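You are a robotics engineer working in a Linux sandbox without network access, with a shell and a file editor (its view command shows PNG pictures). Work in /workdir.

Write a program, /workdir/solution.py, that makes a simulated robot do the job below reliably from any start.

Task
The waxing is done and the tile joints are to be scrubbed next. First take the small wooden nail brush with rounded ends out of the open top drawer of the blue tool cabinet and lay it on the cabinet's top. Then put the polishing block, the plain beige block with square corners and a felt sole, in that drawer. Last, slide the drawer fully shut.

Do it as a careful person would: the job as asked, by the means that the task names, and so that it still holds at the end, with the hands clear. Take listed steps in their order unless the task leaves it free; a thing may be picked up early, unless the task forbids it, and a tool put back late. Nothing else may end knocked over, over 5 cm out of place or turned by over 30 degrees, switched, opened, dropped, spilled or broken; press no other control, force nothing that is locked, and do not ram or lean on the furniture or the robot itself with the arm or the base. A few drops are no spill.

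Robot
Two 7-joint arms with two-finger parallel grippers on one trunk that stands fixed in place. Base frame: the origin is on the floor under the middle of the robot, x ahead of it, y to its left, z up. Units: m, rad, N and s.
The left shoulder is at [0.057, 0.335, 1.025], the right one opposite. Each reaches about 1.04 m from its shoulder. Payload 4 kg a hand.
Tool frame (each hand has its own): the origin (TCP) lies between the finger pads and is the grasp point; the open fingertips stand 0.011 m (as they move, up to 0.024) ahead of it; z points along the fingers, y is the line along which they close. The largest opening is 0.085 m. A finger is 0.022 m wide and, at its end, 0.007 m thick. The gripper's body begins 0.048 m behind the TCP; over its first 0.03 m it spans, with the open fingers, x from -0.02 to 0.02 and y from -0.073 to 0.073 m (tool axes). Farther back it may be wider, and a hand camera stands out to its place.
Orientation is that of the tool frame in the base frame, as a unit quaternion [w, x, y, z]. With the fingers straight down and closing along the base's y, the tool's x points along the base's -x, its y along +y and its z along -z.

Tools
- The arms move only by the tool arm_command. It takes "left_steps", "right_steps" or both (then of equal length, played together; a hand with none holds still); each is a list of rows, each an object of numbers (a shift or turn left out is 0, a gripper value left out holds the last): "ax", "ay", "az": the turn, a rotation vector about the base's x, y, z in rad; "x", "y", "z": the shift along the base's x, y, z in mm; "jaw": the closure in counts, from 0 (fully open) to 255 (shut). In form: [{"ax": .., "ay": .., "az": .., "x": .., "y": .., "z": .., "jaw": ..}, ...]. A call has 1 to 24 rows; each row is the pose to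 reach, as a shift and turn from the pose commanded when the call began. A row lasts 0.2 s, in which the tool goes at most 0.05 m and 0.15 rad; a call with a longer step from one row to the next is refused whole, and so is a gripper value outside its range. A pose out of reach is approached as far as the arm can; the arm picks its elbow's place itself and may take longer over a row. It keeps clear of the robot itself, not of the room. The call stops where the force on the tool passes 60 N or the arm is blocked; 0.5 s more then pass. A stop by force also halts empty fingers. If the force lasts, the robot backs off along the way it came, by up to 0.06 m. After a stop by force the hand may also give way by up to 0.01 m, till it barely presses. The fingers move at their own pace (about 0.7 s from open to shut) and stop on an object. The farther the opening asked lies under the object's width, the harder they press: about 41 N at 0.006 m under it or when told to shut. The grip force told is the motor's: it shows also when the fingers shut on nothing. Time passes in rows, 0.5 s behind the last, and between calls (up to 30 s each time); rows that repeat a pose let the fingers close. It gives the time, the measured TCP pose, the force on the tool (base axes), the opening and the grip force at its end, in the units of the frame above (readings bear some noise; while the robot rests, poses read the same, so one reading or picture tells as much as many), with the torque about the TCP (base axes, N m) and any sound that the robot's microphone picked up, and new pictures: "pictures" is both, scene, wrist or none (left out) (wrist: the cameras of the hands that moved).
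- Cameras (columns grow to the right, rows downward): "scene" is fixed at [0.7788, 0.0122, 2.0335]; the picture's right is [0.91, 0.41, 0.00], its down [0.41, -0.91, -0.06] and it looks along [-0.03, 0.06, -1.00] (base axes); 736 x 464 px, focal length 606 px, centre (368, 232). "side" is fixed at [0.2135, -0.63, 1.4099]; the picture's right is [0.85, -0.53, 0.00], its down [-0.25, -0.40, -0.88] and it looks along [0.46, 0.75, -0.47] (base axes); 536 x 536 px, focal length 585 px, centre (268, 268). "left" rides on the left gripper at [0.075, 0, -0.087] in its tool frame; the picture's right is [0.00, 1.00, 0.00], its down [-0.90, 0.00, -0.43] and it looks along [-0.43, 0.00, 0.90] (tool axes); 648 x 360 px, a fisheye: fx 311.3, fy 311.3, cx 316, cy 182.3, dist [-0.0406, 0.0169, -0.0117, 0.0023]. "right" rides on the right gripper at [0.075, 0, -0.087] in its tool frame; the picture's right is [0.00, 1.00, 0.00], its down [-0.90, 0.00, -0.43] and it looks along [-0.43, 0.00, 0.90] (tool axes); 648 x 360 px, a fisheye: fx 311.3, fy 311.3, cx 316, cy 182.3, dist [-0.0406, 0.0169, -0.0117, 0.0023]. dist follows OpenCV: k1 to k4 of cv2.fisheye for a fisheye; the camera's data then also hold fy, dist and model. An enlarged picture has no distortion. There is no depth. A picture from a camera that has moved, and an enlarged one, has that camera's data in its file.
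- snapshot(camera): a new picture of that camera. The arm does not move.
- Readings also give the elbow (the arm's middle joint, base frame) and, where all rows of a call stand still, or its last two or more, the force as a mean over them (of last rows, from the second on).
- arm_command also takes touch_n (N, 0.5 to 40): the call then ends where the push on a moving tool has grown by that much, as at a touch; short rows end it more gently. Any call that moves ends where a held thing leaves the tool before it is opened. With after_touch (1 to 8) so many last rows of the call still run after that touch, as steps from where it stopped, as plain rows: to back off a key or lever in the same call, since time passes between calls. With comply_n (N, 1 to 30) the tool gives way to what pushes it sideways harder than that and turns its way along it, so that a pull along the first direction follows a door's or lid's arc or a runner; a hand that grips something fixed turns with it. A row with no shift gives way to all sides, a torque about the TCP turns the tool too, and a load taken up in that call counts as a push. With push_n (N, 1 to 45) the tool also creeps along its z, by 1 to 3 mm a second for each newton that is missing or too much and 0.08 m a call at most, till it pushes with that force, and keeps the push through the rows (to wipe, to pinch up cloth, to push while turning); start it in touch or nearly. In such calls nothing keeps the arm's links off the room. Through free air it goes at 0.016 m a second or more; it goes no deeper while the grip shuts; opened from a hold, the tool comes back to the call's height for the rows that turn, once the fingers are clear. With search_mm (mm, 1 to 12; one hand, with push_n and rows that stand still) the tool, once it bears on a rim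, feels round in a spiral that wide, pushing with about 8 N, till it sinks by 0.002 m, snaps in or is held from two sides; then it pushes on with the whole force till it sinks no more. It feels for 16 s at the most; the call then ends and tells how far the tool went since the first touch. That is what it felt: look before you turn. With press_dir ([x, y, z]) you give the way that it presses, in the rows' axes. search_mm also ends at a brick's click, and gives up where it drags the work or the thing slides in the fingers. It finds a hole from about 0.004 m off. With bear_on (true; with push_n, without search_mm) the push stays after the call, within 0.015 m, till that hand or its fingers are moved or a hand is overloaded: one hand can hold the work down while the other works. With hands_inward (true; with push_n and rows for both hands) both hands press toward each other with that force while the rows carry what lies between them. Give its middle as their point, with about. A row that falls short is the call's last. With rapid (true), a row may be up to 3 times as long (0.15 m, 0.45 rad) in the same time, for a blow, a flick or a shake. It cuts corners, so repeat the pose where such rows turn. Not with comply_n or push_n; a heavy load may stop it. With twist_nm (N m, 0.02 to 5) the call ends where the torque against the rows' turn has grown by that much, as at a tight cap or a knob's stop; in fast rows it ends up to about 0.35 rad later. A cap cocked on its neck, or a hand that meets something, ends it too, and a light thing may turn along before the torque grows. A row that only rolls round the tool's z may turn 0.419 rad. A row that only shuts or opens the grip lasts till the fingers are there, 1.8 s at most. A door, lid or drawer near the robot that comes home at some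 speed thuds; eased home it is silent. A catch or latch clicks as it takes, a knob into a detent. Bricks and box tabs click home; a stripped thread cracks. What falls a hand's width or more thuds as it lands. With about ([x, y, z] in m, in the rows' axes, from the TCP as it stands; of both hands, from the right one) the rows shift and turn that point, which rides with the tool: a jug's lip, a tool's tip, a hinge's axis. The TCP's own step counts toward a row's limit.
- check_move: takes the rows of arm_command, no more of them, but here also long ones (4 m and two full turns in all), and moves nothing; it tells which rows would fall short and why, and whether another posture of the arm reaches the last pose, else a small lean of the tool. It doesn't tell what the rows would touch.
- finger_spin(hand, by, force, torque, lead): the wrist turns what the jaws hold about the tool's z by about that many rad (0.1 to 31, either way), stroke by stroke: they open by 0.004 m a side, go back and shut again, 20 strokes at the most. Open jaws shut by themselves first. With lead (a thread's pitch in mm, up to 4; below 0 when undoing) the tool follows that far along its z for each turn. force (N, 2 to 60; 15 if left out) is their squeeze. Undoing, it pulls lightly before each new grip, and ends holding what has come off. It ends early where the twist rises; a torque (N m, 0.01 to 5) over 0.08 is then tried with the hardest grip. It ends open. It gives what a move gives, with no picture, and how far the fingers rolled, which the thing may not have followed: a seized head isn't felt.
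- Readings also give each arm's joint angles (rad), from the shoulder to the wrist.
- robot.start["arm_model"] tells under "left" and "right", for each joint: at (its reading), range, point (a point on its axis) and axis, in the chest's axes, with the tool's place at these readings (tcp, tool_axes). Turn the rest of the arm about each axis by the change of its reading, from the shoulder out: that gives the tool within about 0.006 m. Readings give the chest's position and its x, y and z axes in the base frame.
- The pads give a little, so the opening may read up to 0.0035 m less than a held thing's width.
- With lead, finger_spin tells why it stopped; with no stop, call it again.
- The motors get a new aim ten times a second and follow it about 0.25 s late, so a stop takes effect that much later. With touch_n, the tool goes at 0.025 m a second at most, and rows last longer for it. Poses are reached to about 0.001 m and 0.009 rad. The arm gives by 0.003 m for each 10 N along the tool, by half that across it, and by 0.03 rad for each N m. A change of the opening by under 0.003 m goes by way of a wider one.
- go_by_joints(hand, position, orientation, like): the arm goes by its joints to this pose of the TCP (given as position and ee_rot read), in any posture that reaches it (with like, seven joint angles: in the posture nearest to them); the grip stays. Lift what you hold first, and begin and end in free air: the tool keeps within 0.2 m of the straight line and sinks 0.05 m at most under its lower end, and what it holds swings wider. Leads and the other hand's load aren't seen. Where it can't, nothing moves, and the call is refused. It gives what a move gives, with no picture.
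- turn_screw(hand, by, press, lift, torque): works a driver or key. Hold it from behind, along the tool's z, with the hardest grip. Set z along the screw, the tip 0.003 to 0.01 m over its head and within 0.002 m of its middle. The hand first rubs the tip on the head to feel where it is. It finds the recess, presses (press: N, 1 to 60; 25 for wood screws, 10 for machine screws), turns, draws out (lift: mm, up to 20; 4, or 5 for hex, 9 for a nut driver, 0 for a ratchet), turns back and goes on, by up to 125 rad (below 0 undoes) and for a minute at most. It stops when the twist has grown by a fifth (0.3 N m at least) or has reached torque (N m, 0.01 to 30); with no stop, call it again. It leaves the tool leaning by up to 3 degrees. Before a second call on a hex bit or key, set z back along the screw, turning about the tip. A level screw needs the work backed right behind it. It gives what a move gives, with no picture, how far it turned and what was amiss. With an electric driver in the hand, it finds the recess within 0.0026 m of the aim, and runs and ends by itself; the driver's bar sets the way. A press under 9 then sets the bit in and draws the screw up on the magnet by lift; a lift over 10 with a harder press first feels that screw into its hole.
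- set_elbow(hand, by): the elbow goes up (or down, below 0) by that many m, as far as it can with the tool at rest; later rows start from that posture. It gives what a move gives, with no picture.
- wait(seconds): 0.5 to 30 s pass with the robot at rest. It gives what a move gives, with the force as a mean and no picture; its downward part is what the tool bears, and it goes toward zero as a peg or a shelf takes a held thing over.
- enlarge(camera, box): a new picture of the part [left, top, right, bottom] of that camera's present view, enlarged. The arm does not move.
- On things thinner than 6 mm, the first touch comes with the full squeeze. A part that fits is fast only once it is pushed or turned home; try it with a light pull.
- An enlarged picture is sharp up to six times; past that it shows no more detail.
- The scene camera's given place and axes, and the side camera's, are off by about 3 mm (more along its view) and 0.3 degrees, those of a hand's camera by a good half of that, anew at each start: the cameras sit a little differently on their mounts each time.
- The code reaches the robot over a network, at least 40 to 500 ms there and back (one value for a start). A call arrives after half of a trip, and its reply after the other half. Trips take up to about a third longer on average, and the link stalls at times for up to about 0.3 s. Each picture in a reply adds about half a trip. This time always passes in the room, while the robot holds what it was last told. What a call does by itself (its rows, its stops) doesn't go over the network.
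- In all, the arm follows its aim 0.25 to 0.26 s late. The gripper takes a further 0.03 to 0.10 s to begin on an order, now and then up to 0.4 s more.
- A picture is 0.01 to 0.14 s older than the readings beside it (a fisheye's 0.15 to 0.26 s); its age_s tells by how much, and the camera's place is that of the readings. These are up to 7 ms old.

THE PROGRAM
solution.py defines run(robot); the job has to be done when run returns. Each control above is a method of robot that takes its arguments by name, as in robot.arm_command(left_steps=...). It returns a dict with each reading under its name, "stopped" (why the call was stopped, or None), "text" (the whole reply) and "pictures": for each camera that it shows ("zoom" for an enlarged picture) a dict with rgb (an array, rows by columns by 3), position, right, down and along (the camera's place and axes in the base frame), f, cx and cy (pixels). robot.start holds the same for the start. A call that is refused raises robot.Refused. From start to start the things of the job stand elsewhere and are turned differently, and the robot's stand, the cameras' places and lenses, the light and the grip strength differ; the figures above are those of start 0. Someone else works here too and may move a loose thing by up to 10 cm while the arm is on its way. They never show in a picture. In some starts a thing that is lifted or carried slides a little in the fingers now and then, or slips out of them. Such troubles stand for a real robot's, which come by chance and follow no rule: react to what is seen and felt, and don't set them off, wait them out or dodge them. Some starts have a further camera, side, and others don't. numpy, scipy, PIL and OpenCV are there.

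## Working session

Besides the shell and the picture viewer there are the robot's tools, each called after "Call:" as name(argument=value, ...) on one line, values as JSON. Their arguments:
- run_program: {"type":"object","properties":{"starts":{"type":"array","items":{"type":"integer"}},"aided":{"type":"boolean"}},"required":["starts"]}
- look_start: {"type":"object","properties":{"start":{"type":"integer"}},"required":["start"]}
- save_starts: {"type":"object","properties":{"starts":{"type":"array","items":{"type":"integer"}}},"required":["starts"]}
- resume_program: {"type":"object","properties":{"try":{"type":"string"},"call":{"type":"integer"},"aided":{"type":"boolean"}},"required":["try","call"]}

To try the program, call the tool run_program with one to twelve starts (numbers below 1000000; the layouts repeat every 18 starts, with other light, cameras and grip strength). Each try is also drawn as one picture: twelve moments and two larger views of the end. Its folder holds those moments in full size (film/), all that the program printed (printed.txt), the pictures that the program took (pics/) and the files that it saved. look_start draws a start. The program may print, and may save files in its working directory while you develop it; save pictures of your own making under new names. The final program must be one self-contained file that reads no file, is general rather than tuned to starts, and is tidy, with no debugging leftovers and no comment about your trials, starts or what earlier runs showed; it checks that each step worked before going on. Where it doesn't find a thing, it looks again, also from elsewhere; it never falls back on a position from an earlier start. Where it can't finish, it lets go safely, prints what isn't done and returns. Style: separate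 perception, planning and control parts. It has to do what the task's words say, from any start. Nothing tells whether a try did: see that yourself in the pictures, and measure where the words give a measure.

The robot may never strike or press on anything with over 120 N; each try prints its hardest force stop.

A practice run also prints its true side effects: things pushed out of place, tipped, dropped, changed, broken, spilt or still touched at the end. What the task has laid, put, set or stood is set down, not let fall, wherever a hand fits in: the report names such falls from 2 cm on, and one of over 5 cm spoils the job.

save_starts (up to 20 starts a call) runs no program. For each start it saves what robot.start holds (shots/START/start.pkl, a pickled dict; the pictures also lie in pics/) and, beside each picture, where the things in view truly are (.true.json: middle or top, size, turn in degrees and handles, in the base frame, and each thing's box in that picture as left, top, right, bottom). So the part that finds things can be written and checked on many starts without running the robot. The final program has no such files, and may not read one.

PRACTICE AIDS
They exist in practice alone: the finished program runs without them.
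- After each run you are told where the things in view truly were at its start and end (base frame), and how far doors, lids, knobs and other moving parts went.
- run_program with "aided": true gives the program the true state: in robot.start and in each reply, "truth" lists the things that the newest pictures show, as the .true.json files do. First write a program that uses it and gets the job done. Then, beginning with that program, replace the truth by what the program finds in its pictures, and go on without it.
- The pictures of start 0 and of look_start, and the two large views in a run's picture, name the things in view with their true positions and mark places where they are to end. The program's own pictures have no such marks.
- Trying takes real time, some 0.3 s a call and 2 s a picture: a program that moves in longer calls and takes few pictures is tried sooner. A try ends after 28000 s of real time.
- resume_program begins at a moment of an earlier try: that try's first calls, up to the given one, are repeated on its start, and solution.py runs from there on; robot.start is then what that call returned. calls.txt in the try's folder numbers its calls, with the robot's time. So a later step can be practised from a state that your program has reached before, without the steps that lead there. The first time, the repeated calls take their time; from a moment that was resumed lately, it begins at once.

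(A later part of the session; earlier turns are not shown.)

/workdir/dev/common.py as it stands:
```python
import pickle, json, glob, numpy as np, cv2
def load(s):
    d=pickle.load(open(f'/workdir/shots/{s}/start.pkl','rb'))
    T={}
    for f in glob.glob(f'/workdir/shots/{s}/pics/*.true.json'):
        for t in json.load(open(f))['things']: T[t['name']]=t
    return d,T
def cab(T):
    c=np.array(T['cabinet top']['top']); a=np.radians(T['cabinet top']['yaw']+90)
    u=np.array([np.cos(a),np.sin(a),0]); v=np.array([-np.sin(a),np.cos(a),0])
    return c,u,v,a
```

```bash
cd /workdir; ls -R runs/003_start25 | head -60; cat runs/003_start25/calls.txt | cut -c1-250; head -50 runs/003_start25/printed.txt; python3 - <<'E'
import sys; sys.path.insert(0,'/workdir/dev')
from common import *
d,T=load(25); print(d['left_position'],d['right_position'])
E
```

```text
runs/003_start25:
calls.txt
film
film.png
grip.pkl
pics
printed.txt
solution.py

runs/003_start25/film:
00_0s.png
01_0s.png
02_5s.png
03_5s.png
04_11s.png
05_11s.png
06_18s.png
07_18s.png
08_23s.png
09_23s.png
10_23s.png
11_23s.png

runs/003_start25/pics:
000_left.json
000_left.png
000_right.json
000_right.png
000_scene.json
000_scene.png
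000_side.json
000_side.png
003_zoom.json
003_zoom.png
006_zoom.json
006_zoom.png
008_zoom.json
008_zoom.png
011_zoom.json
011_zoom.png
013_zoom.json
013_zoom.png
015_zoom.json
015_zoom.png
017_zoom.json
017_zoom.png
020_zoom.json
020_zoom.png
022_zoom.json
022_zoom.png
024_zoom.json
024_zoom.png
1 2.0 s arm_command
2 4.9 s arm_command
3 5.2 s enlarge
4 7.2 s arm_command
5 7.5 s enlarge
6 9.6 s arm_command
7 9.8 s enlarge
8 11.2 s arm_command
9 11.5 s enlarge
10 12.7 s arm_command
11 13.0 s enlarge
12 14.2 s arm_command
13 14.4 s enlarge
14 15.9 s arm_command
15 16.1 s enlarge
16 18.0 s arm_command
17 18.2 s enlarge
18 20.4 s arm_command
19 20.6 s enlarge
20 22.7 s arm_command
21 22.9 s enlarge
22 23.3 s check_move
y0 time_s: 4.9
left_position: [0.4649, 0.1824, 1.1395]
left_ee_rot: [0.002, 0.518, 0.855, 0.001]
left_force: [0.1, 0.2, 0.8]
left_wrist_torque: [0.0, -0.04, -0.01]
left_opening: 0.0853
left_grip_force: 0.0
left_joint angles: [-0.305, 0.876, -1.902, 1.204, 0.965, 2.049, 3.058]
left_elbow: [0.3621, 0.4384, 1.3001]
left hand out of reach, approached as far as the arm can: row 9 (row 9: joint 6, 7 at its end (1 is at the shoulder); short by 0.006 m and 0.122 rad)
right_position: [0.3003, -0.3506, 1.247]
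right_ee_rot: [0.0, 0.0, 1.0, 0.0]
right_force: [-0.4, 0.0, 0.9]
right_wrist_torque: [0.02, 0.0, -0.02]
right_opening: 0.0853
right_grip_force: 0.1
right_joint angles: [-0.3, -0.12, -0.166, 1.318, -0.021, 1.943, -3.014]
right_elbow: [0.008, -0.3197, 1.4404]
left joints allow a turn about the tool's z of: [0.0, -6.283]
chest position: [0.0001, -0.0001, 1.0246]
chest axes: [[1.0, 0.0, 0.0], [0.0, 1.0, 0.0], [0.0, 0.0, 1.0]]
y45 time_s: 7.2
left_position: [0.4648, 0.1821, 1.1401]
left_ee_rot: [0.001, 0.149, 0.989, 0.002]
left_force: [-0.8, 1.0, 0.6]
left_wrist_torque: [0.04, -0.02, 0.02]
left_opening: 0.0853
left_grip_force: 0.0
left_joint angles: [-0.356, 0.693, -1.595, 1.197, 0.737, 1.873, 2.457]
left_elbow: [0.3026, 0.4354, 1.3532]
right_position: [0.3003, -0.3505, 1.247]
right_ee_rot: [0.0, 0.0, 1.0, 0.0]
right_force: [0.2, 0.0, 0.3]
right_wrist_torque: [0.02, -0.01, -0.02]
right_opening: 0.0853
right_grip_force: 0.3
right_joint angles: [-0.3, -0.12, -0.166, 1.318, -0.021, 1.943, -3.014]
right_elbow: [0.008, -0.3197, 1.4404]
left joints allow a turn about the tool's z of: [0.698, -6.109]
chest position: [-0.0, -0.0001, 1.0246]
chest axes: [[1.0, 0.0, 0.0001], [0.0, 1.0, 0.0], [-0.0001, 0.0, 1.0]]
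y90 time_s: 9.6
left_position: [0.4653, 0.1823, 1.1399]
left_ee_rot: [0.003, -0.24, 0.971, 0.001]
left_force: [-0.2, 0.1, -0.2]
left_wrist_torque: [-0.02, 0.01, 0.02]
left_opening: 0.0853
left_grip_force: 0.0
left_joint angles: [-0.351, 0.576, -1.377, 1.199, 0.585, 1.778, 1.805]
left_elbow: [0.2689, 0.42, 1.3819]
[0.4293, 0.1645, 1.148] [0.3285, -0.5543, 1.148]
```

View /workdir/runs/003_start25/film.png

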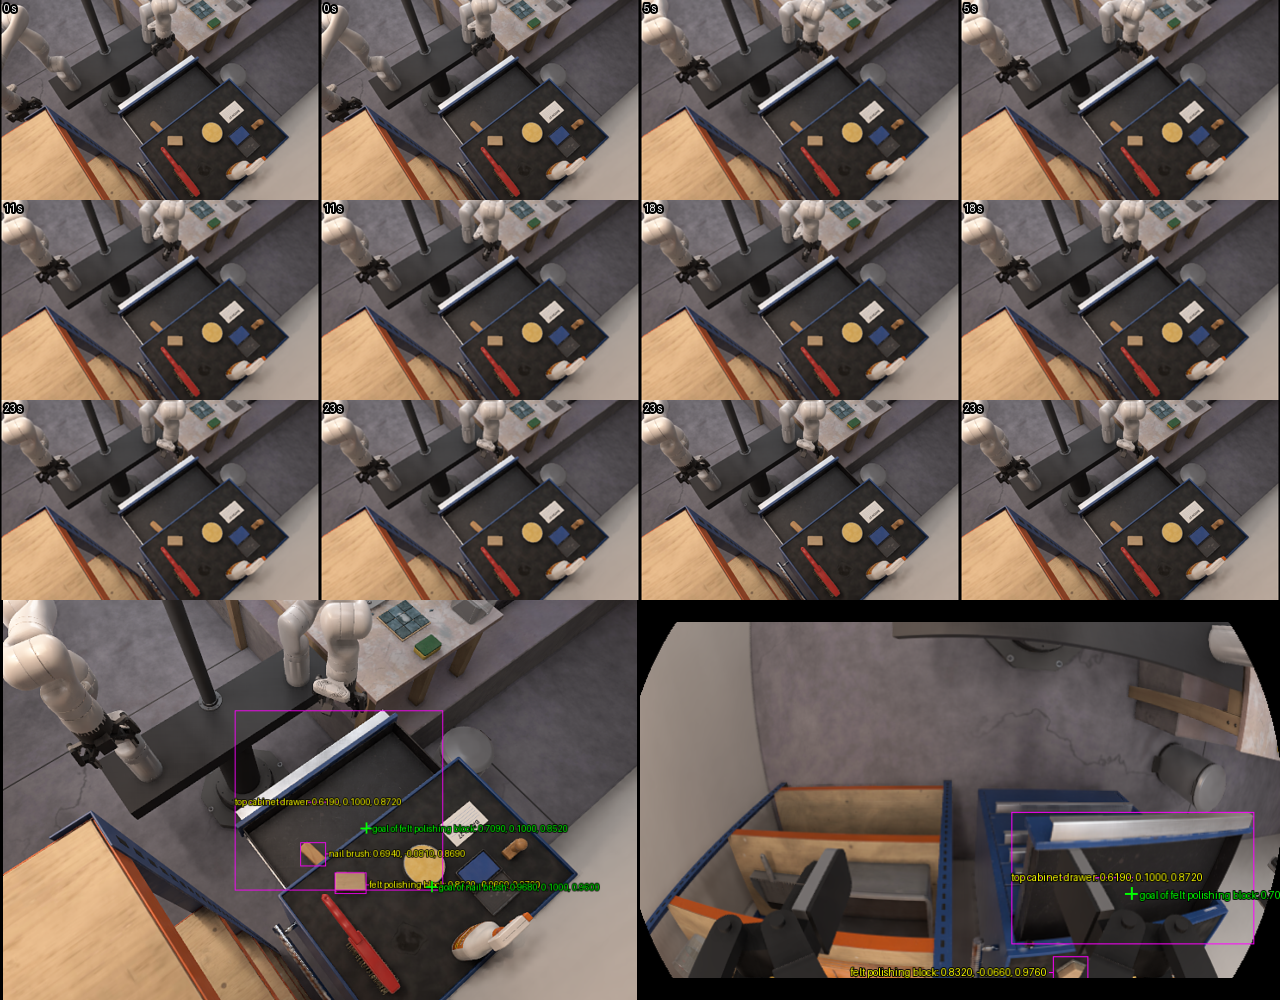

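```bash
cd /workdir; cat > dev/grip.py <<'E'
import pickle, numpy as np, cv2
from scipy.spatial.transform import Rotation as Rot
S=pickle.load(open('runs/003_start25/grip.pkl','rb'))
def proj(c,P):
    d=P-c['position']; z=d@c['along']
    return np.stack([c['cx']+c['f']*(d@c['right'])/z,c['cy']+c['f']*(d@c['down'])/z],-1)
def view(k,ax):
    tag,p,q,op,j,c=S[k]; R=Rot.from_quat(np.roll(q,-1)).as_matrix()
    a,z=np.meshgrid(np.arange(-0.12,0.14,0.0005),np.arange(-0.34,0.04,0.0005))
    P=np.array(p)+a[...,None]*R[:,ax]+z[...,None]*R[:,2]
    uv=proj(c,P).astype(np.float32)
    im=cv2.remap(c['rgb'][:,:,::-1],uv[...,0],uv[...,1],cv2.INTER_LINEAR)
    im=(255*(im/255.)**0.6).astype(np.uint8)
    for v in np.arange(-0.12,0.14,0.02):
        x=int(round((v+0.12)/0.0005)); cv2.line(im,(x,0),(x,759),(0,255,255) if abs(v)<1e-6 else (0,160,0),1); cv2.putText(im,f'{v*100:.0f}',(x+1,12),0,0.4,(0,0,255),1)
    for v in np.arange(-0.34,0.04,0.02):
        y=int(round((v+0.34)/0.0005)); cv2.line(im,(0,y),(519,y),(0,255,255) if abs(v)<1e-6 else (0,160,0),1); cv2.putText(im,f'{v*100:.0f}',(0,y-2),0,0.4,(0,0,255),1)
    v=R.T@(np.array(p)-c['position']); print(tag,op,c['rgb'].shape,np.round(v,3))
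    cv2.putText(im,tag+' '+'xy'[ax],(400,40),0,0.7,(255,0,0),2)
    return im
cv2.imwrite('dev/m0.png',np.vstack([np.hstack([view(0,0),view(9,0),view(2,1)]),np.hstack([view(4,1),view(5,1),view(6,1)])]))
E
python3 dev/grip.py
```

```text
y0 0.0853 (536, 536, 3) [-0.699  0.11   0.181]
y180 0.0847 (536, 536, 3) [ 0.701 -0.109  0.175]
y90 0.0853 (536, 536, 3) [-0.107 -0.7    0.179]
j100 0.0526 (536, 536, 3) [-0.11  -0.7    0.179]
j140 0.0382 (536, 536, 3) [-0.11  -0.7    0.179]
j255 0.0001 (536, 536, 3) [-0.11  -0.7    0.179]
```

View /workdir/dev/m0.png

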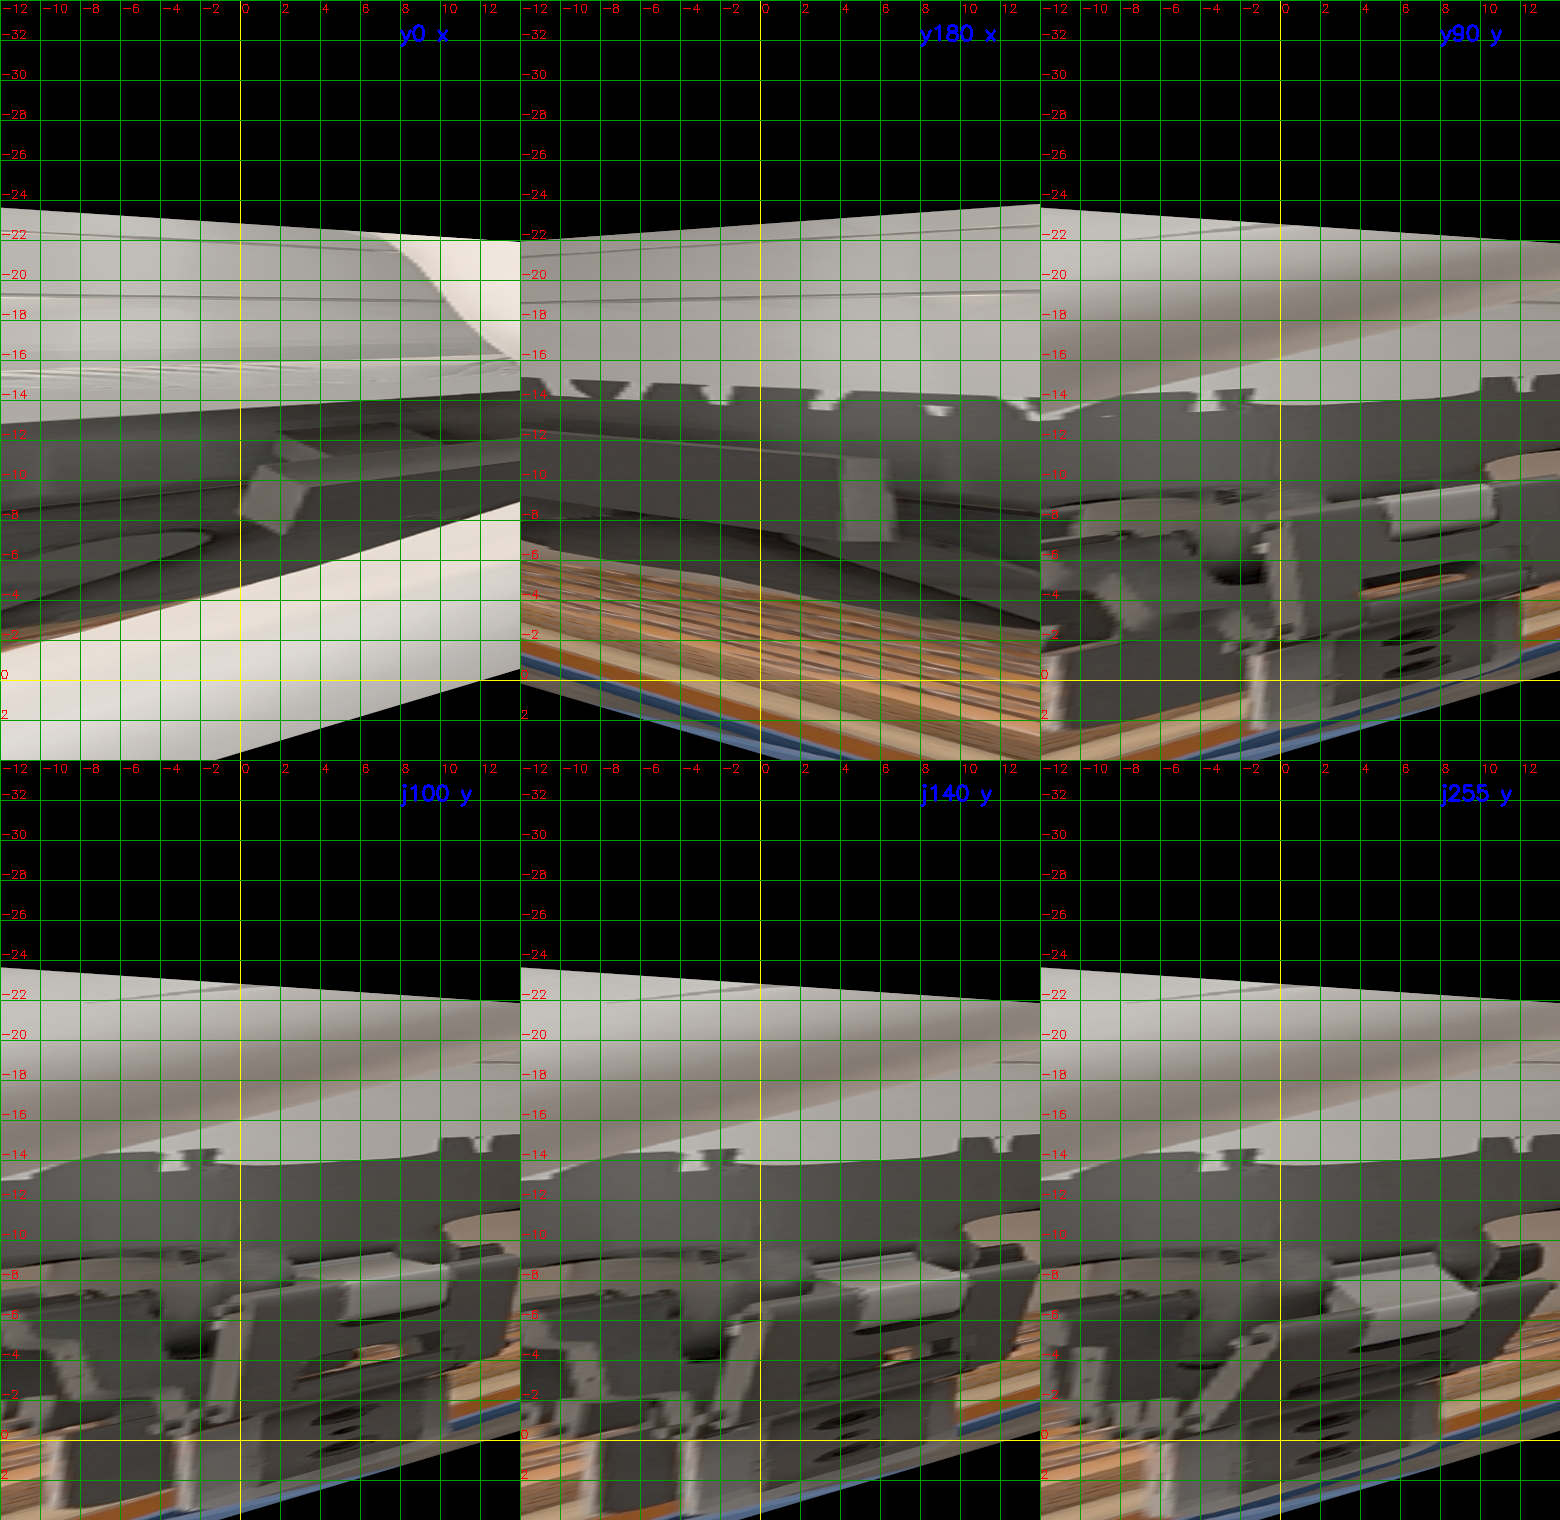

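```bash
cd /workdir; sed -i 's/^cv2.imwrite.*/cv2.imwrite("dev\/m0.png",np.vstack([np.hstack([view(2,0),view(0,1),view(9,1)])])[200:])/' dev/grip.py; python3 dev/grip.py
```

```text
y90 0.0853 (536, 536, 3) [-0.107 -0.7    0.179]
y0 0.0853 (536, 536, 3) [-0.699  0.11   0.181]
y180 0.0847 (536, 536, 3) [ 0.701 -0.109  0.175]
```

View /workdir/dev/m0.png

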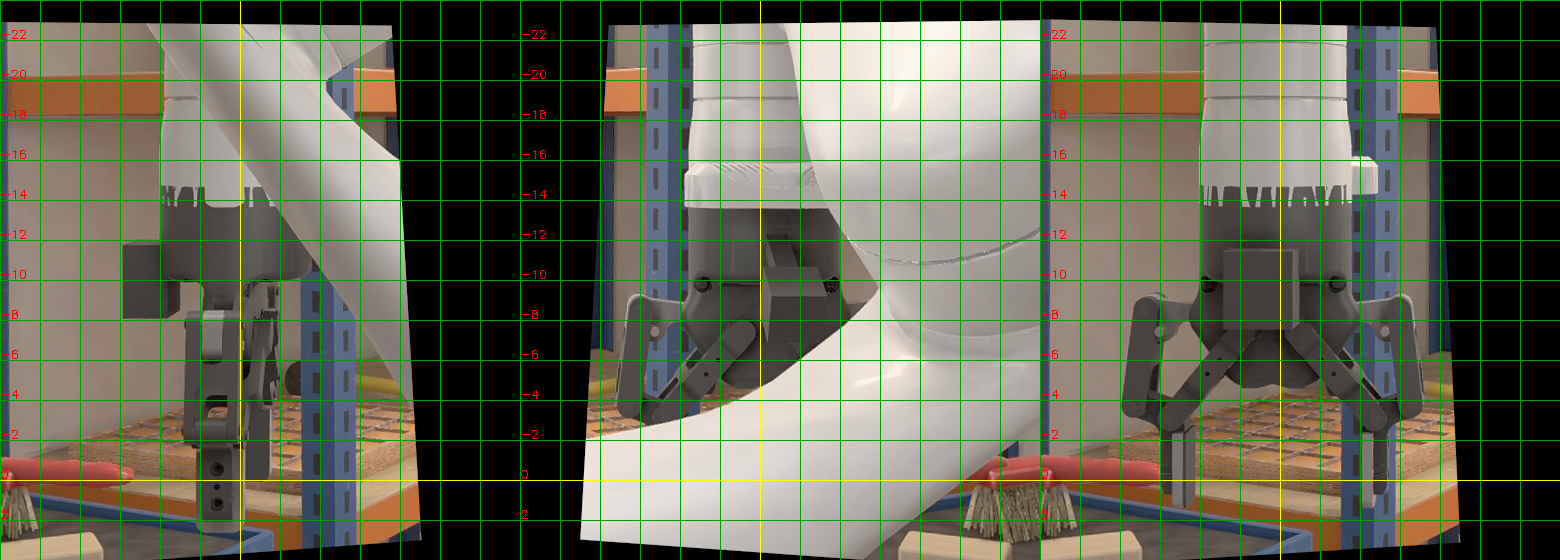

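```bash
cd /workdir
cat > dev/kin0.py <<'E'
import sys; sys.path.insert(0,'/workdir/dev')
from common import *
from scipy.spatial.transform import Rotation as Rot
np.set_printoptions(precision=3,suppress=True,linewidth=200)
def fk(m,q):
    R=np.eye(3); t=np.zeros(3); pts=[];axs=[]
    for i in range(7):
        p=np.array(m['point'][i]); a=np.array(m['axis'][i]); a/=np.linalg.norm(a)
        pts.append(R@p+t); axs.append(R@a)
        Ri=Rot.from_rotvec(a*(q[i]-m['at'][i])).as_matrix()
        t=t+R@(p-Ri@p); R=R@Ri
    tcp=R@np.array(m['tcp'])+t; pts=np.array(pts); axs=np.array(axs)
    J=np.vstack([np.cross(axs,tcp-pts).T,axs.T])
    return tcp,R@np.array(m['tool_axes']).T,J,pts,axs
if __name__=='__main__':
    d,T=load(25); m=d['arm_model']['left']
    S=pickle.load(open('runs/003_start25/grip.pkl','rb'))
    Q=[np.array(S[k][4]) for k in (0,1,2,8,9)]
    for k in (0,1,2,8,9): print(fk(m,S[k][4])[0]+d['chest position'],S[k][1])
    for a,b in zip(Q,Q[1:]):
        q=a.copy()
        for i in range(50): q+=np.linalg.pinv(fk(m,q)[2])@np.array([0,0,0,0,0,np.pi/200])
        print(q,b)
    for h in('left','right'):
        for s in (0,25,17):
            m=load(s)[0]['arm_model'][h]; r=fk(m,np.zeros(7)); print(h,s,r[0]); 
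        print(r[1]); print(np.hstack([r[3],r[4]]))
    print(load(0)[0]['arm_model']['left']['tool_axes'])
E
python3 dev/kin0.py
```

```text
[0.465 0.182 1.139] [0.4649, 0.1824, 1.1395]
[0.465 0.182 1.14 ] [0.4648, 0.1821, 1.1401]
[0.465 0.182 1.14 ] [0.4653, 0.1823, 1.1399]
[0.466 0.182 1.14 ] [0.465, 0.1818, 1.1403]
[0.465 0.181 1.14 ] [0.4652, 0.1819, 1.14]
[-0.344  0.771 -1.728  1.201  0.835  1.94   2.378] [-0.356  0.693 -1.595  1.197  0.737  1.873  2.457]
[-0.347  0.588 -1.392  1.193  0.595  1.792  1.792] [-0.351  0.576 -1.377  1.199  0.585  1.778  1.805]
[-0.299  0.488 -1.164  1.195  0.457  1.726  1.13 ] [-0.305  0.487 -1.169  1.197  0.454  1.721  1.127]
[-0.227  0.42  -0.965  1.197  0.349  1.688  0.433] [-0.225  0.426 -0.965  1.192  0.346  1.695  0.433]
left 0 [0.06  0.329 1.045]
left 25 [0.06  0.329 1.045]
left 17 [0.06  0.329 1.045]
[[-1.  0.  0.]
 [-0. -1.  0.]
 [ 0.  0.  1.]]
[[ 0.06   0.33  -0.128  0.     0.    -1.   ]
 [ 0.06   0.335  0.     0.     1.     0.   ]
 [ 0.06   0.342  0.21   0.     0.     1.   ]
 [ 0.06   0.335  0.421  0.     1.     0.   ]
 [ 0.06   0.329  0.629  0.    -0.     1.   ]
 [ 0.06   0.329  0.735  0.     1.    -0.   ]
 [ 0.06   0.329  0.903  0.     0.     1.   ]]
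right 0 [ 0.06  -0.329  1.045]
right 25 [ 0.06  -0.329  1.045]
right 17 [ 0.06  -0.329  1.045]
[[-1.  0.  0.]
 [-0. -1.  0.]
 [ 0.  0.  1.]]
[[ 0.06  -0.33  -0.128  0.     0.     1.   ]
 [ 0.06  -0.335  0.    -0.     1.     0.   ]
 [ 0.06  -0.342  0.21  -0.     0.    -1.   ]
 [ 0.06  -0.335  0.421 -0.     1.    -0.   ]
 [ 0.06  -0.329  0.629 -0.    -0.    -1.   ]
 [ 0.06  -0.329  0.735 -0.     1.    -0.   ]
 [ 0.06  -0.329  0.903 -0.    -0.    -1.   ]]
[[-1.0, 0.0, -0.0001], [0.0, 1.0, -0.0001], [0.0001, -0.0001, -1.0]]
```

```bash
cd /workdir; cat >> dev/common.py <<'E'
def proj(c,P):
    d=P-c['position']; x=d@c['right']; y=d@c['down']; z=d@c['along']
    if c.get('model')=='fisheye':
        r=np.hypot(x,y)+1e-12; t=np.arctan2(r,z); k=c['dist']; td=t*(1+k[0]*t**2+k[1]*t**4+k[2]*t**6+k[3]*t**8)
        return np.stack([c['cx']+c['f']*td*x/r,c['cy']+c['fy']*td*y/r],-1)
    z=np.maximum(z,1e-3)
    return np.stack([c['cx']+c['f']*x/z,c['cy']+c.get('fy',c['f'])*y/z],-1)
def grid(im,a0,b0,res,step,sa=1,sb=1):
    H,W=im.shape[:2]
    for k in range(-200,200):
        v=k*step; x=int(round(sa*(v-a0)/res)); y=int(round(sb*(v-b0)/res))
        if 0<=x<W: im[::4,x]=(0,255,0); cv2.putText(im,f'{v*100:.0f}',(x+1,12),0,0.4,(0,255,255),1)
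        if 0<=y<H: im[y,::4]=(0,255,0); cv2.putText(im,f'{v*100:.0f}',(0,y-2),0,0.4,(0,255,255),1)
    return im
E
cat > dev/avg.py <<'E'
import sys; sys.path.insert(0,'/workdir/dev')
from common import *
res=0.002
def avg(z):
    acc=[]
    for s in range(36):
        d,T=load(s); c,u,v,a=cab(T); cam=d['pictures']['scene']
        V,U=np.meshgrid(np.arange(-0.85,0.65,res),np.arange(-0.7,0.35,res))
        P=c+U[...,None]*u+V[...,None]*v; P[...,2]=z
        uv=proj(cam,P).astype(np.float32)
        im=cv2.remap(cam['rgb'][:,:,::-1].astype(np.float32),uv[...,0],uv[...,1],cv2.INTER_LINEAR,borderValue=(np.nan,)*3)
        acc.append(im.astype(np.float16))
    im=np.nan_to_num(np.nanmean(np.array(acc),0,dtype=np.float32)).astype(np.uint8)
    return grid(im,-0.85,-0.7,res,0.1)
cv2.imwrite('dev/m0.png',np.hstack([avg(0.965),avg(0.92)]))
E
python3 dev/avg.py 2>/dev/null
```

```text
(no output)
```

View /workdir/dev/m0.png

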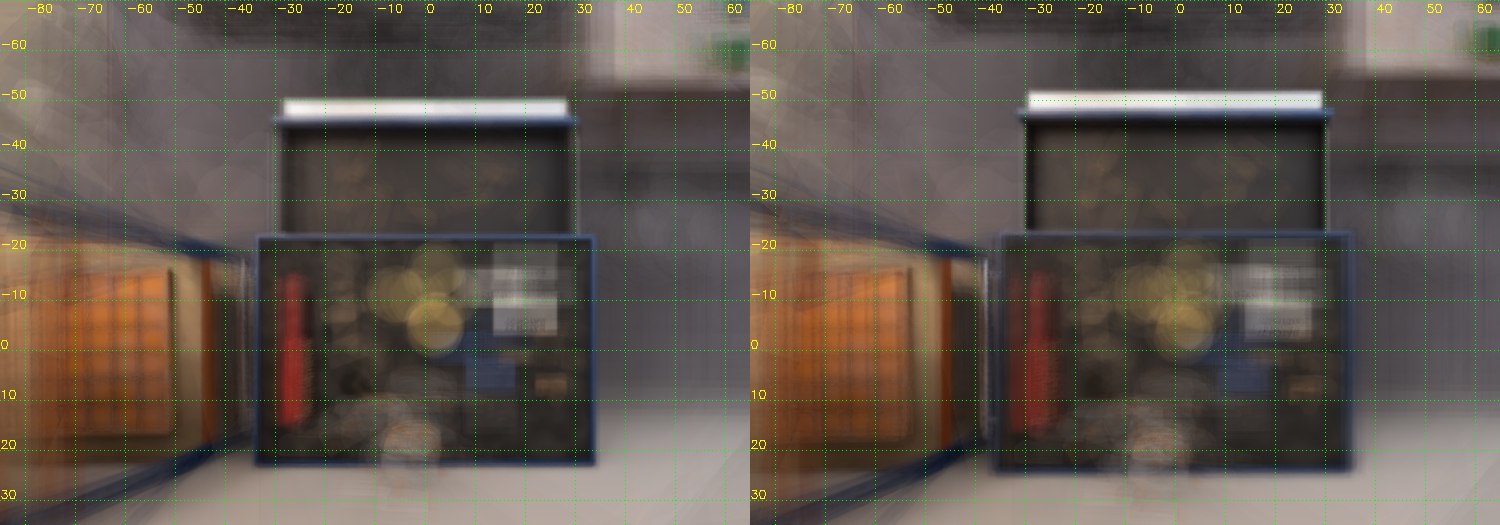

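```bash
cd /workdir; cat > solution.py <<'E'
import numpy as np, pickle
from scipy.spatial.transform import Rotation as Rot
def run(robot):
    st=robot.start; shots={}
    def down(y,t=0): return Rot.from_euler('z',np.radians(y))*Rot.from_euler('y',-np.radians(t))*Rot.from_quat([0,0,1,0])*Rot.from_quat([0,1,0,0])
    def go(h,p,r,like=None):
        kw={} if like is None else {'like':like}
        try:
            out=robot.go_by_joints(hand=h,position=list(p),orientation=[float(a) for a in np.roll(r.as_quat(),1)],**kw)
        except robot.Refused as e:
            print('refused',e); return
        print(out['time_s'],out[h+'_position'],out[h+'_ee_rot'],out[h+'_joint angles'],out['stopped'],like); return out
    def zoom(tag,cam,box):
        shots[tag]=robot.enlarge(camera=cam,box=box)['pictures']['zoom']
    def snap(tag,cam):
        o=robot.snapshot(camera=cam); shots[tag]=o['pictures'][cam]; return o
    def px(c,p):
        d=np.array(p)-c['position']; z=d@c['along']; return c['cx']+c['f']*(d@c['right'])/z,c['cy']+c['f']*(d@c['down'])/z
    def at(tag,cam,p,r):
        x,y=px(st['pictures'][cam],p); zoom(tag,cam,[int(x-r),int(y-r),int(x+r),int(y+r)])
    at('front','side',[0.47,0.46,0.89],55); at('corner','side',[0.68,0.48,0.92],55)
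    at('grip','side',np.array(st['left_position'])+[0,0,0.11],75)
    at('top','side',[0.95,0.1,1.05],110)
    o=go('left',[0.5,0.38,1.1],down(0,20),[-0.1,0.3,0,1.4,0,1.2,0]); print(o['text'])
    print(snap('l1','left').keys()); zoom('l1z','left',[170,20,470,220])
    go('left',[0.62,0.40,1.08],down(0,30),[-0.1,0.3,0,1.4,0,1.2,0]); snap('l2','left'); zoom('l2z','left',[170,20,470,220])
    go('left',[0.4,0.4,1.15],down(0,0),[-0.1,0.3,0,1.4,0,1.2,0])
    go('right',[0.62,0.03,0.97],down(0,25),[0.4,0.3,0,1.4,0,1.2,0]); snap('r1','right'); zoom('r1z','right',[170,20,470,260])
    go('right',[0.55,0.0,1.1],down(0,25),[0.4,0.3,0,1.4,0,1.2,0]); snap('r2','right')
    go('right',[0.85,-0.035,1.05],down(20,52),[0.4,0.9,0,0.6,0,0.7,0]); snap('r3','right'); zoom('r3z','right',[170,60,470,300])
    pickle.dump(shots,open('geo.pkl','wb'))
E
```

```text
(no output)
```

Call:
run_program(starts=[16])

```text
start 16: the program crashed; ended at 0 s after 1 calls; force stops 0; side effects: none; picture: runs/004_start16/film.png
truly, at the start (base frame, m): nail brush middle [0.65, 0.017, 0.869], turned -23.0 degrees; cabinet top top [0.918, 0.15, 0.96], turned -90.0 degrees; felt polishing block middle [0.915, -0.012, 0.976], turned 110.0 degrees; top cabinet drawer inside top [0.659, 0.15, 0.852], turned -90.0 degrees; top cabinet drawer middle [0.569, 0.15, 0.872], slid to 0.25 (shut 0.0, open 0.375); paste wax tin middle [0.752, 0.17, 0.974], turned 0.0 degrees; batch card middle [0.737, 0.35, 0.96], turned -90.0 degrees
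truly, at the end (base frame, m): nail brush middle [0.65, 0.017, 0.869], turned -23.0 degrees; cabinet top top [0.918, 0.15, 0.96], turned -90.0 degrees; felt polishing block middle [0.915, -0.012, 0.976], turned 110.0 degrees; top cabinet drawer inside top [0.659, 0.15, 0.852], turned -90.0 degrees; top cabinet drawer middle [0.569, 0.15, 0.872], slid to 0.25 (shut 0.0, open 0.375); paste wax tin middle [0.752, 0.17, 0.974], turned 0.0 degrees; batch card middle [0.737, 0.35, 0.96], turned -90.0 degrees
truly, parts that move: top cabinet drawer slides from 0 (shut) to 375 (open) mm: 250 at the start, 250 to 250 on the way, 250 at the end
Traceback (most recent call last):
  File "solution.py", line 21, in run
    at('front','side',[0.47,0.46,0.89],55); at('corner','side',[0.68,0.48,0.92],55)
    ~~^^^^^^^^^^^^^^^^^^^^^^^^^^^^^^^^^^^^
  File "solution.py", line 20, in at
    x,y=px(st['pictures'][cam],p); zoom(tag,cam,[int(x-r),int(y-r),int(x+r),int(y+r)])
                                   ~~~~^^^^^^^^^^^^^^^^^^^^^^^^^^^^^^^^^^^^^^^^^^^^^^^
  File "solution.py", line 14, in zoom
    shots[tag]=robot.enlarge(camera=cam,box=box)['pictures']['zoom']
               ~~~~~~~~~~~~~^^^^^^^^^^^^^^^^^^^^
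Refused: 537 is not a number from 0 to 536
```

```bash
cd /workdir; sed -i "s/zoom(tag,cam,\[int(x-r),int(y-r),int(x+r),int(y+r)\])/x,y=np.clip([x,y],r,535-r); zoom(tag,cam,[int(x-r),int(y-r),int(x+r),int(y+r)])/" solution.py
```

```text
(no output)
```

Call:
run_program(starts=[16])

```text
start 16: the program ran to its end; ended at 28 s after 19 calls; force stops 0; side effects: none; picture: runs/005_start16/film.png
truly, at the start (base frame, m): nail brush middle [0.65, 0.017, 0.869], turned -23.0 degrees; cabinet top top [0.918, 0.15, 0.96], turned -90.0 degrees; felt polishing block middle [0.915, -0.012, 0.976], turned 110.0 degrees; top cabinet drawer inside top [0.659, 0.15, 0.852], turned -90.0 degrees; top cabinet drawer middle [0.569, 0.15, 0.872], slid to 0.25 (shut 0.0, open 0.375); paste wax tin middle [0.752, 0.17, 0.974], turned 0.0 degrees; batch card middle [0.737, 0.35, 0.96], turned -90.0 degrees
truly, at the end (base frame, m): nail brush middle [0.65, 0.017, 0.869], turned -23.0 degrees; cabinet top top [0.918, 0.15, 0.96], turned -90.0 degrees; felt polishing block middle [0.915, -0.012, 0.976], turned 110.0 degrees; top cabinet drawer inside top [0.659, 0.15, 0.852], turned -90.0 degrees; top cabinet drawer middle [0.569, 0.15, 0.872], slid to 0.25 (shut 0.0, open 0.375); hand brush middle [0.91, -0.1, 0.999], turned 0.0 degrees; degreaser bottle middle [0.972, 0.131, 1.095], turned -90.0 degrees; paste wax tin middle [0.752, 0.17, 0.974], turned 0.0 degrees; degreaser bottle trigger middle [0.972, 0.167, 1.185], turned to -0.0 degrees (shut 0.0, open 20.0); ink pad middle [0.892, 0.28, 0.968], turned -90.0 degrees; second cabinet drawer middle [0.819, 0.15, 0.779], slid to 0.0 (shut 0.0, open 0.375); batch card middle [0.737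, 0.35, 0.96], turned -90.0 degrees; third cabinet drawer middle [0.819, 0.15, 0.685], slid to 0.0 (shut 0.0, open 0.375); rubber stamp middle [0.872, 0.4, 0.999], turned -90.0 degrees
truly, parts that move: top cabinet drawer slides from 0 (shut) to 375 (open) mm: 250 at the start, 250 to 250 on the way, 250 at the end; degreaser bottle trigger turns from 0 (shut) to 20 (open) degrees: -0 at the start, -0 to -0 on the way, -0 at the end; second cabinet drawer slides from 0 (shut) to 375 (open) mm: 0 at the start, 0 to 0 on the way, 0 at the end; third cabinet drawer slides from 0 (shut) to 375 (open) mm: 0 at the start, 0 to 0 on the way, 0 at the end; fourth cabinet drawer slides from 0 (shut) to 375 (open) mm: 0 at the start, 0 to 0 on the way, 0 at the end
8.6 [0.5, 0.3801, 1.1] [-0.002, 0.985, -0.003, 0.172] [-0.251, 0.072, -0.11, 1.67, -0.044, 1.058, 0.162] None [-0.1, 0.3, 0, 1.4, 0, 1.2, 0]
time_s: 8.6
left_position: [0.5, 0.3801, 1.1]
left_ee_rot: [-0.002, 0.985, -0.003, 0.172]
left_force: [1.0, -0.4, -0.4]
left_wrist_torque: [-0.02, 0.02, -0.03]
left_opening: 0.0855
left_grip_force: 0.1
left_joint angles: [-0.251, 0.072, -0.11, 1.67, -0.044, 1.058, 0.162]
left_elbow: [0.0879, 0.3426, 1.4449]
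right_position: [0.3655, -0.0893, 1.1979]
right_ee_rot: [0.0, 0.0, 1.0, 0.0]
right_force: [0.1, 0.6, 0.7]
right_wrist_torque: [-0.03, 0.01, 0.0]
right_opening: 0.0852
right_grip_force: 0.1
right_joint angles: [0.646, 0.199, -0.024, 1.148, 0.005, 1.796, 2.471]
right_elbow: [0.128, -0.2868, 1.4358]
chest position: [-0.0, -0.0001, 1.0249]
chest axes: [[1.0, 0.0, 0.0], [0.0, 1.0, 0.0], [0.0, 0.0, 1.0]]
dict_keys(['stopped', 'text', 'taken', 'pictures'])
10.6 [0.6211, 0.4, 1.0805] [0.002, 0.966, 0.002, 0.258] [0.047, 0.264, 0.293, 1.58, -0.257, 0.812, 0.342] None [-0.1, 0.3, 0, 1.4, 0, 1.2, 0]
13.9 [0.3997, 0.3999, 1.1501] [0.0, 1.0, 0.002, 0.003] [-0.182, 0.073, 0.03, 1.45, -0.003, 1.613, 0.208] None [-0.1, 0.3, 0, 1.4, 0, 1.2, 0]
23.3 [0.6197, 0.0307, 0.9703] [0.001, 0.976, 0.0, 0.216] [1.011, 0.723, 0.607, 1.241, -0.182, 0.906, -0.515] None [0.4, 0.3, 0, 1.4, 0, 1.2, 0]
25.0 [0.5503, -0.0002, 1.1007] [-0.003, 0.977, 0.001, 0.215] [1.014, 0.44, 0.461, 1.239, 0.058, 1.143, -0.637] None [0.4, 0.3, 0, 1.4, 0, 1.2, 0]
28.1 [0.8498, -0.035, 1.0496] [-0.077, 0.886, 0.156, 0.43] [0.267, 0.794, -0.202, 1.049, 0.339, 0.417, -0.237] None [0.4, 0.9, 0, 0.6, 0, 0.7, 0]
```

```bash
cd /workdir; cat > dev/geo.py <<'E'
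import sys; sys.path.insert(0,'/workdir/dev')
from common import *
S=pickle.load(open('runs/005_start16/geo.pkl','rb')); d,T=load(16); c,u,v,a=cab(T)
def side(tag,vv,u0,u1,z0,z1,res=0.0004):
    U,Z=np.meshgrid(np.arange(u0,u1,res),np.arange(z1,z0,-res))
    P=c+U[...,None]*u+vv*v; P[...,2]=Z
    uv=proj(S[tag],P).astype(np.float32)
    im=cv2.remap(S[tag]['rgb'][:,:,::-1],uv[...,0],uv[...,1],cv2.INTER_LINEAR)
    im=(255*(im/255.)**0.6).astype(np.uint8)
    return grid(im,u0,z1,res,0.02,1,-1)
A=side('front',0.315,-0.56,-0.38,0.80,1.0); B=side('corner',0.34,-0.32,-0.14,0.80,1.0)
g=np.array(d['left_position'])
G=side('grip',g[1]-c[1],g[0]-c[0]-0.13,g[0]-c[0]+0.07,g[2],g[2]+0.2)
print(g,g-c)
cv2.imwrite('dev/m0.png',np.hstack([A[:500],B[:500],G[:500]]))
ims=[S[k]['rgb'][:,:,::-1] for k in('l1','l2','r1','r2','r3')]
cv2.imwrite('dev/m1.png',np.vstack([np.hstack(ims[:2]),np.hstack(ims[2:4]),np.hstack([ims[4],cv2.resize(S['r3z']['rgb'][:,:,::-1],(648,360))])]))
for k in S: print(k,S[k]['rgb'].shape,{a:b for a,b in S[k].items() if a in('f','cx','cy','fy','age_s')})
E
python3 dev/geo.py
```

```text
[0.3913 0.2413 1.1819] [-0.5267  0.0913  0.2219]
front (536, 536, 3) {'f': 2118.3, 'cx': -765.0, 'cy': -409.3, 'age_s': 0.059}
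corner (536, 536, 3) {'f': 2118.3, 'cx': -141.3, 'cy': -350.8, 'age_s': 0.045}
grip (536, 536, 3) {'f': 1553.4, 'cx': -418.1, 'cy': 664.6, 'age_s': 0.089}
top (536, 536, 3) {'f': 1059.1, 'cx': 411.7, 'cy': 270.4, 'age_s': 0.086}
l1 (360, 648, 3) {'f': 311.3, 'cx': 316.0, 'cy': 182.3, 'fy': 311.3, 'age_s': 0.238}
l1z (648, 648, 3) {'f': 540.8, 'cx': 313.2, 'cy': 463.8, 'age_s': 0.259}
l2 (360, 648, 3) {'f': 311.3, 'cx': 316.0, 'cy': 182.3, 'fy': 311.3, 'age_s': 0.252}
l2z (648, 648, 3) {'f': 540.8, 'cx': 313.2, 'cy': 463.8, 'age_s': 0.229}
r1 (360, 648, 3) {'f': 311.3, 'cx': 316.0, 'cy': 182.3, 'fy': 311.3, 'age_s': 0.236}
r1z (648, 648, 3) {'f': 540.8, 'cx': 313.2, 'cy': 423.7, 'age_s': 0.246}
r2 (360, 648, 3) {'f': 311.3, 'cx': 316.0, 'cy': 182.3, 'fy': 311.3, 'age_s': 0.236}
r3 (360, 648, 3) {'f': 311.3, 'cx': 316.0, 'cy': 182.3, 'fy': 311.3, 'age_s': 0.252}
r3z (648, 648, 3) {'f': 572.4, 'cx': 313.4, 'cy': 329.6, 'age_s': 0.226}
```

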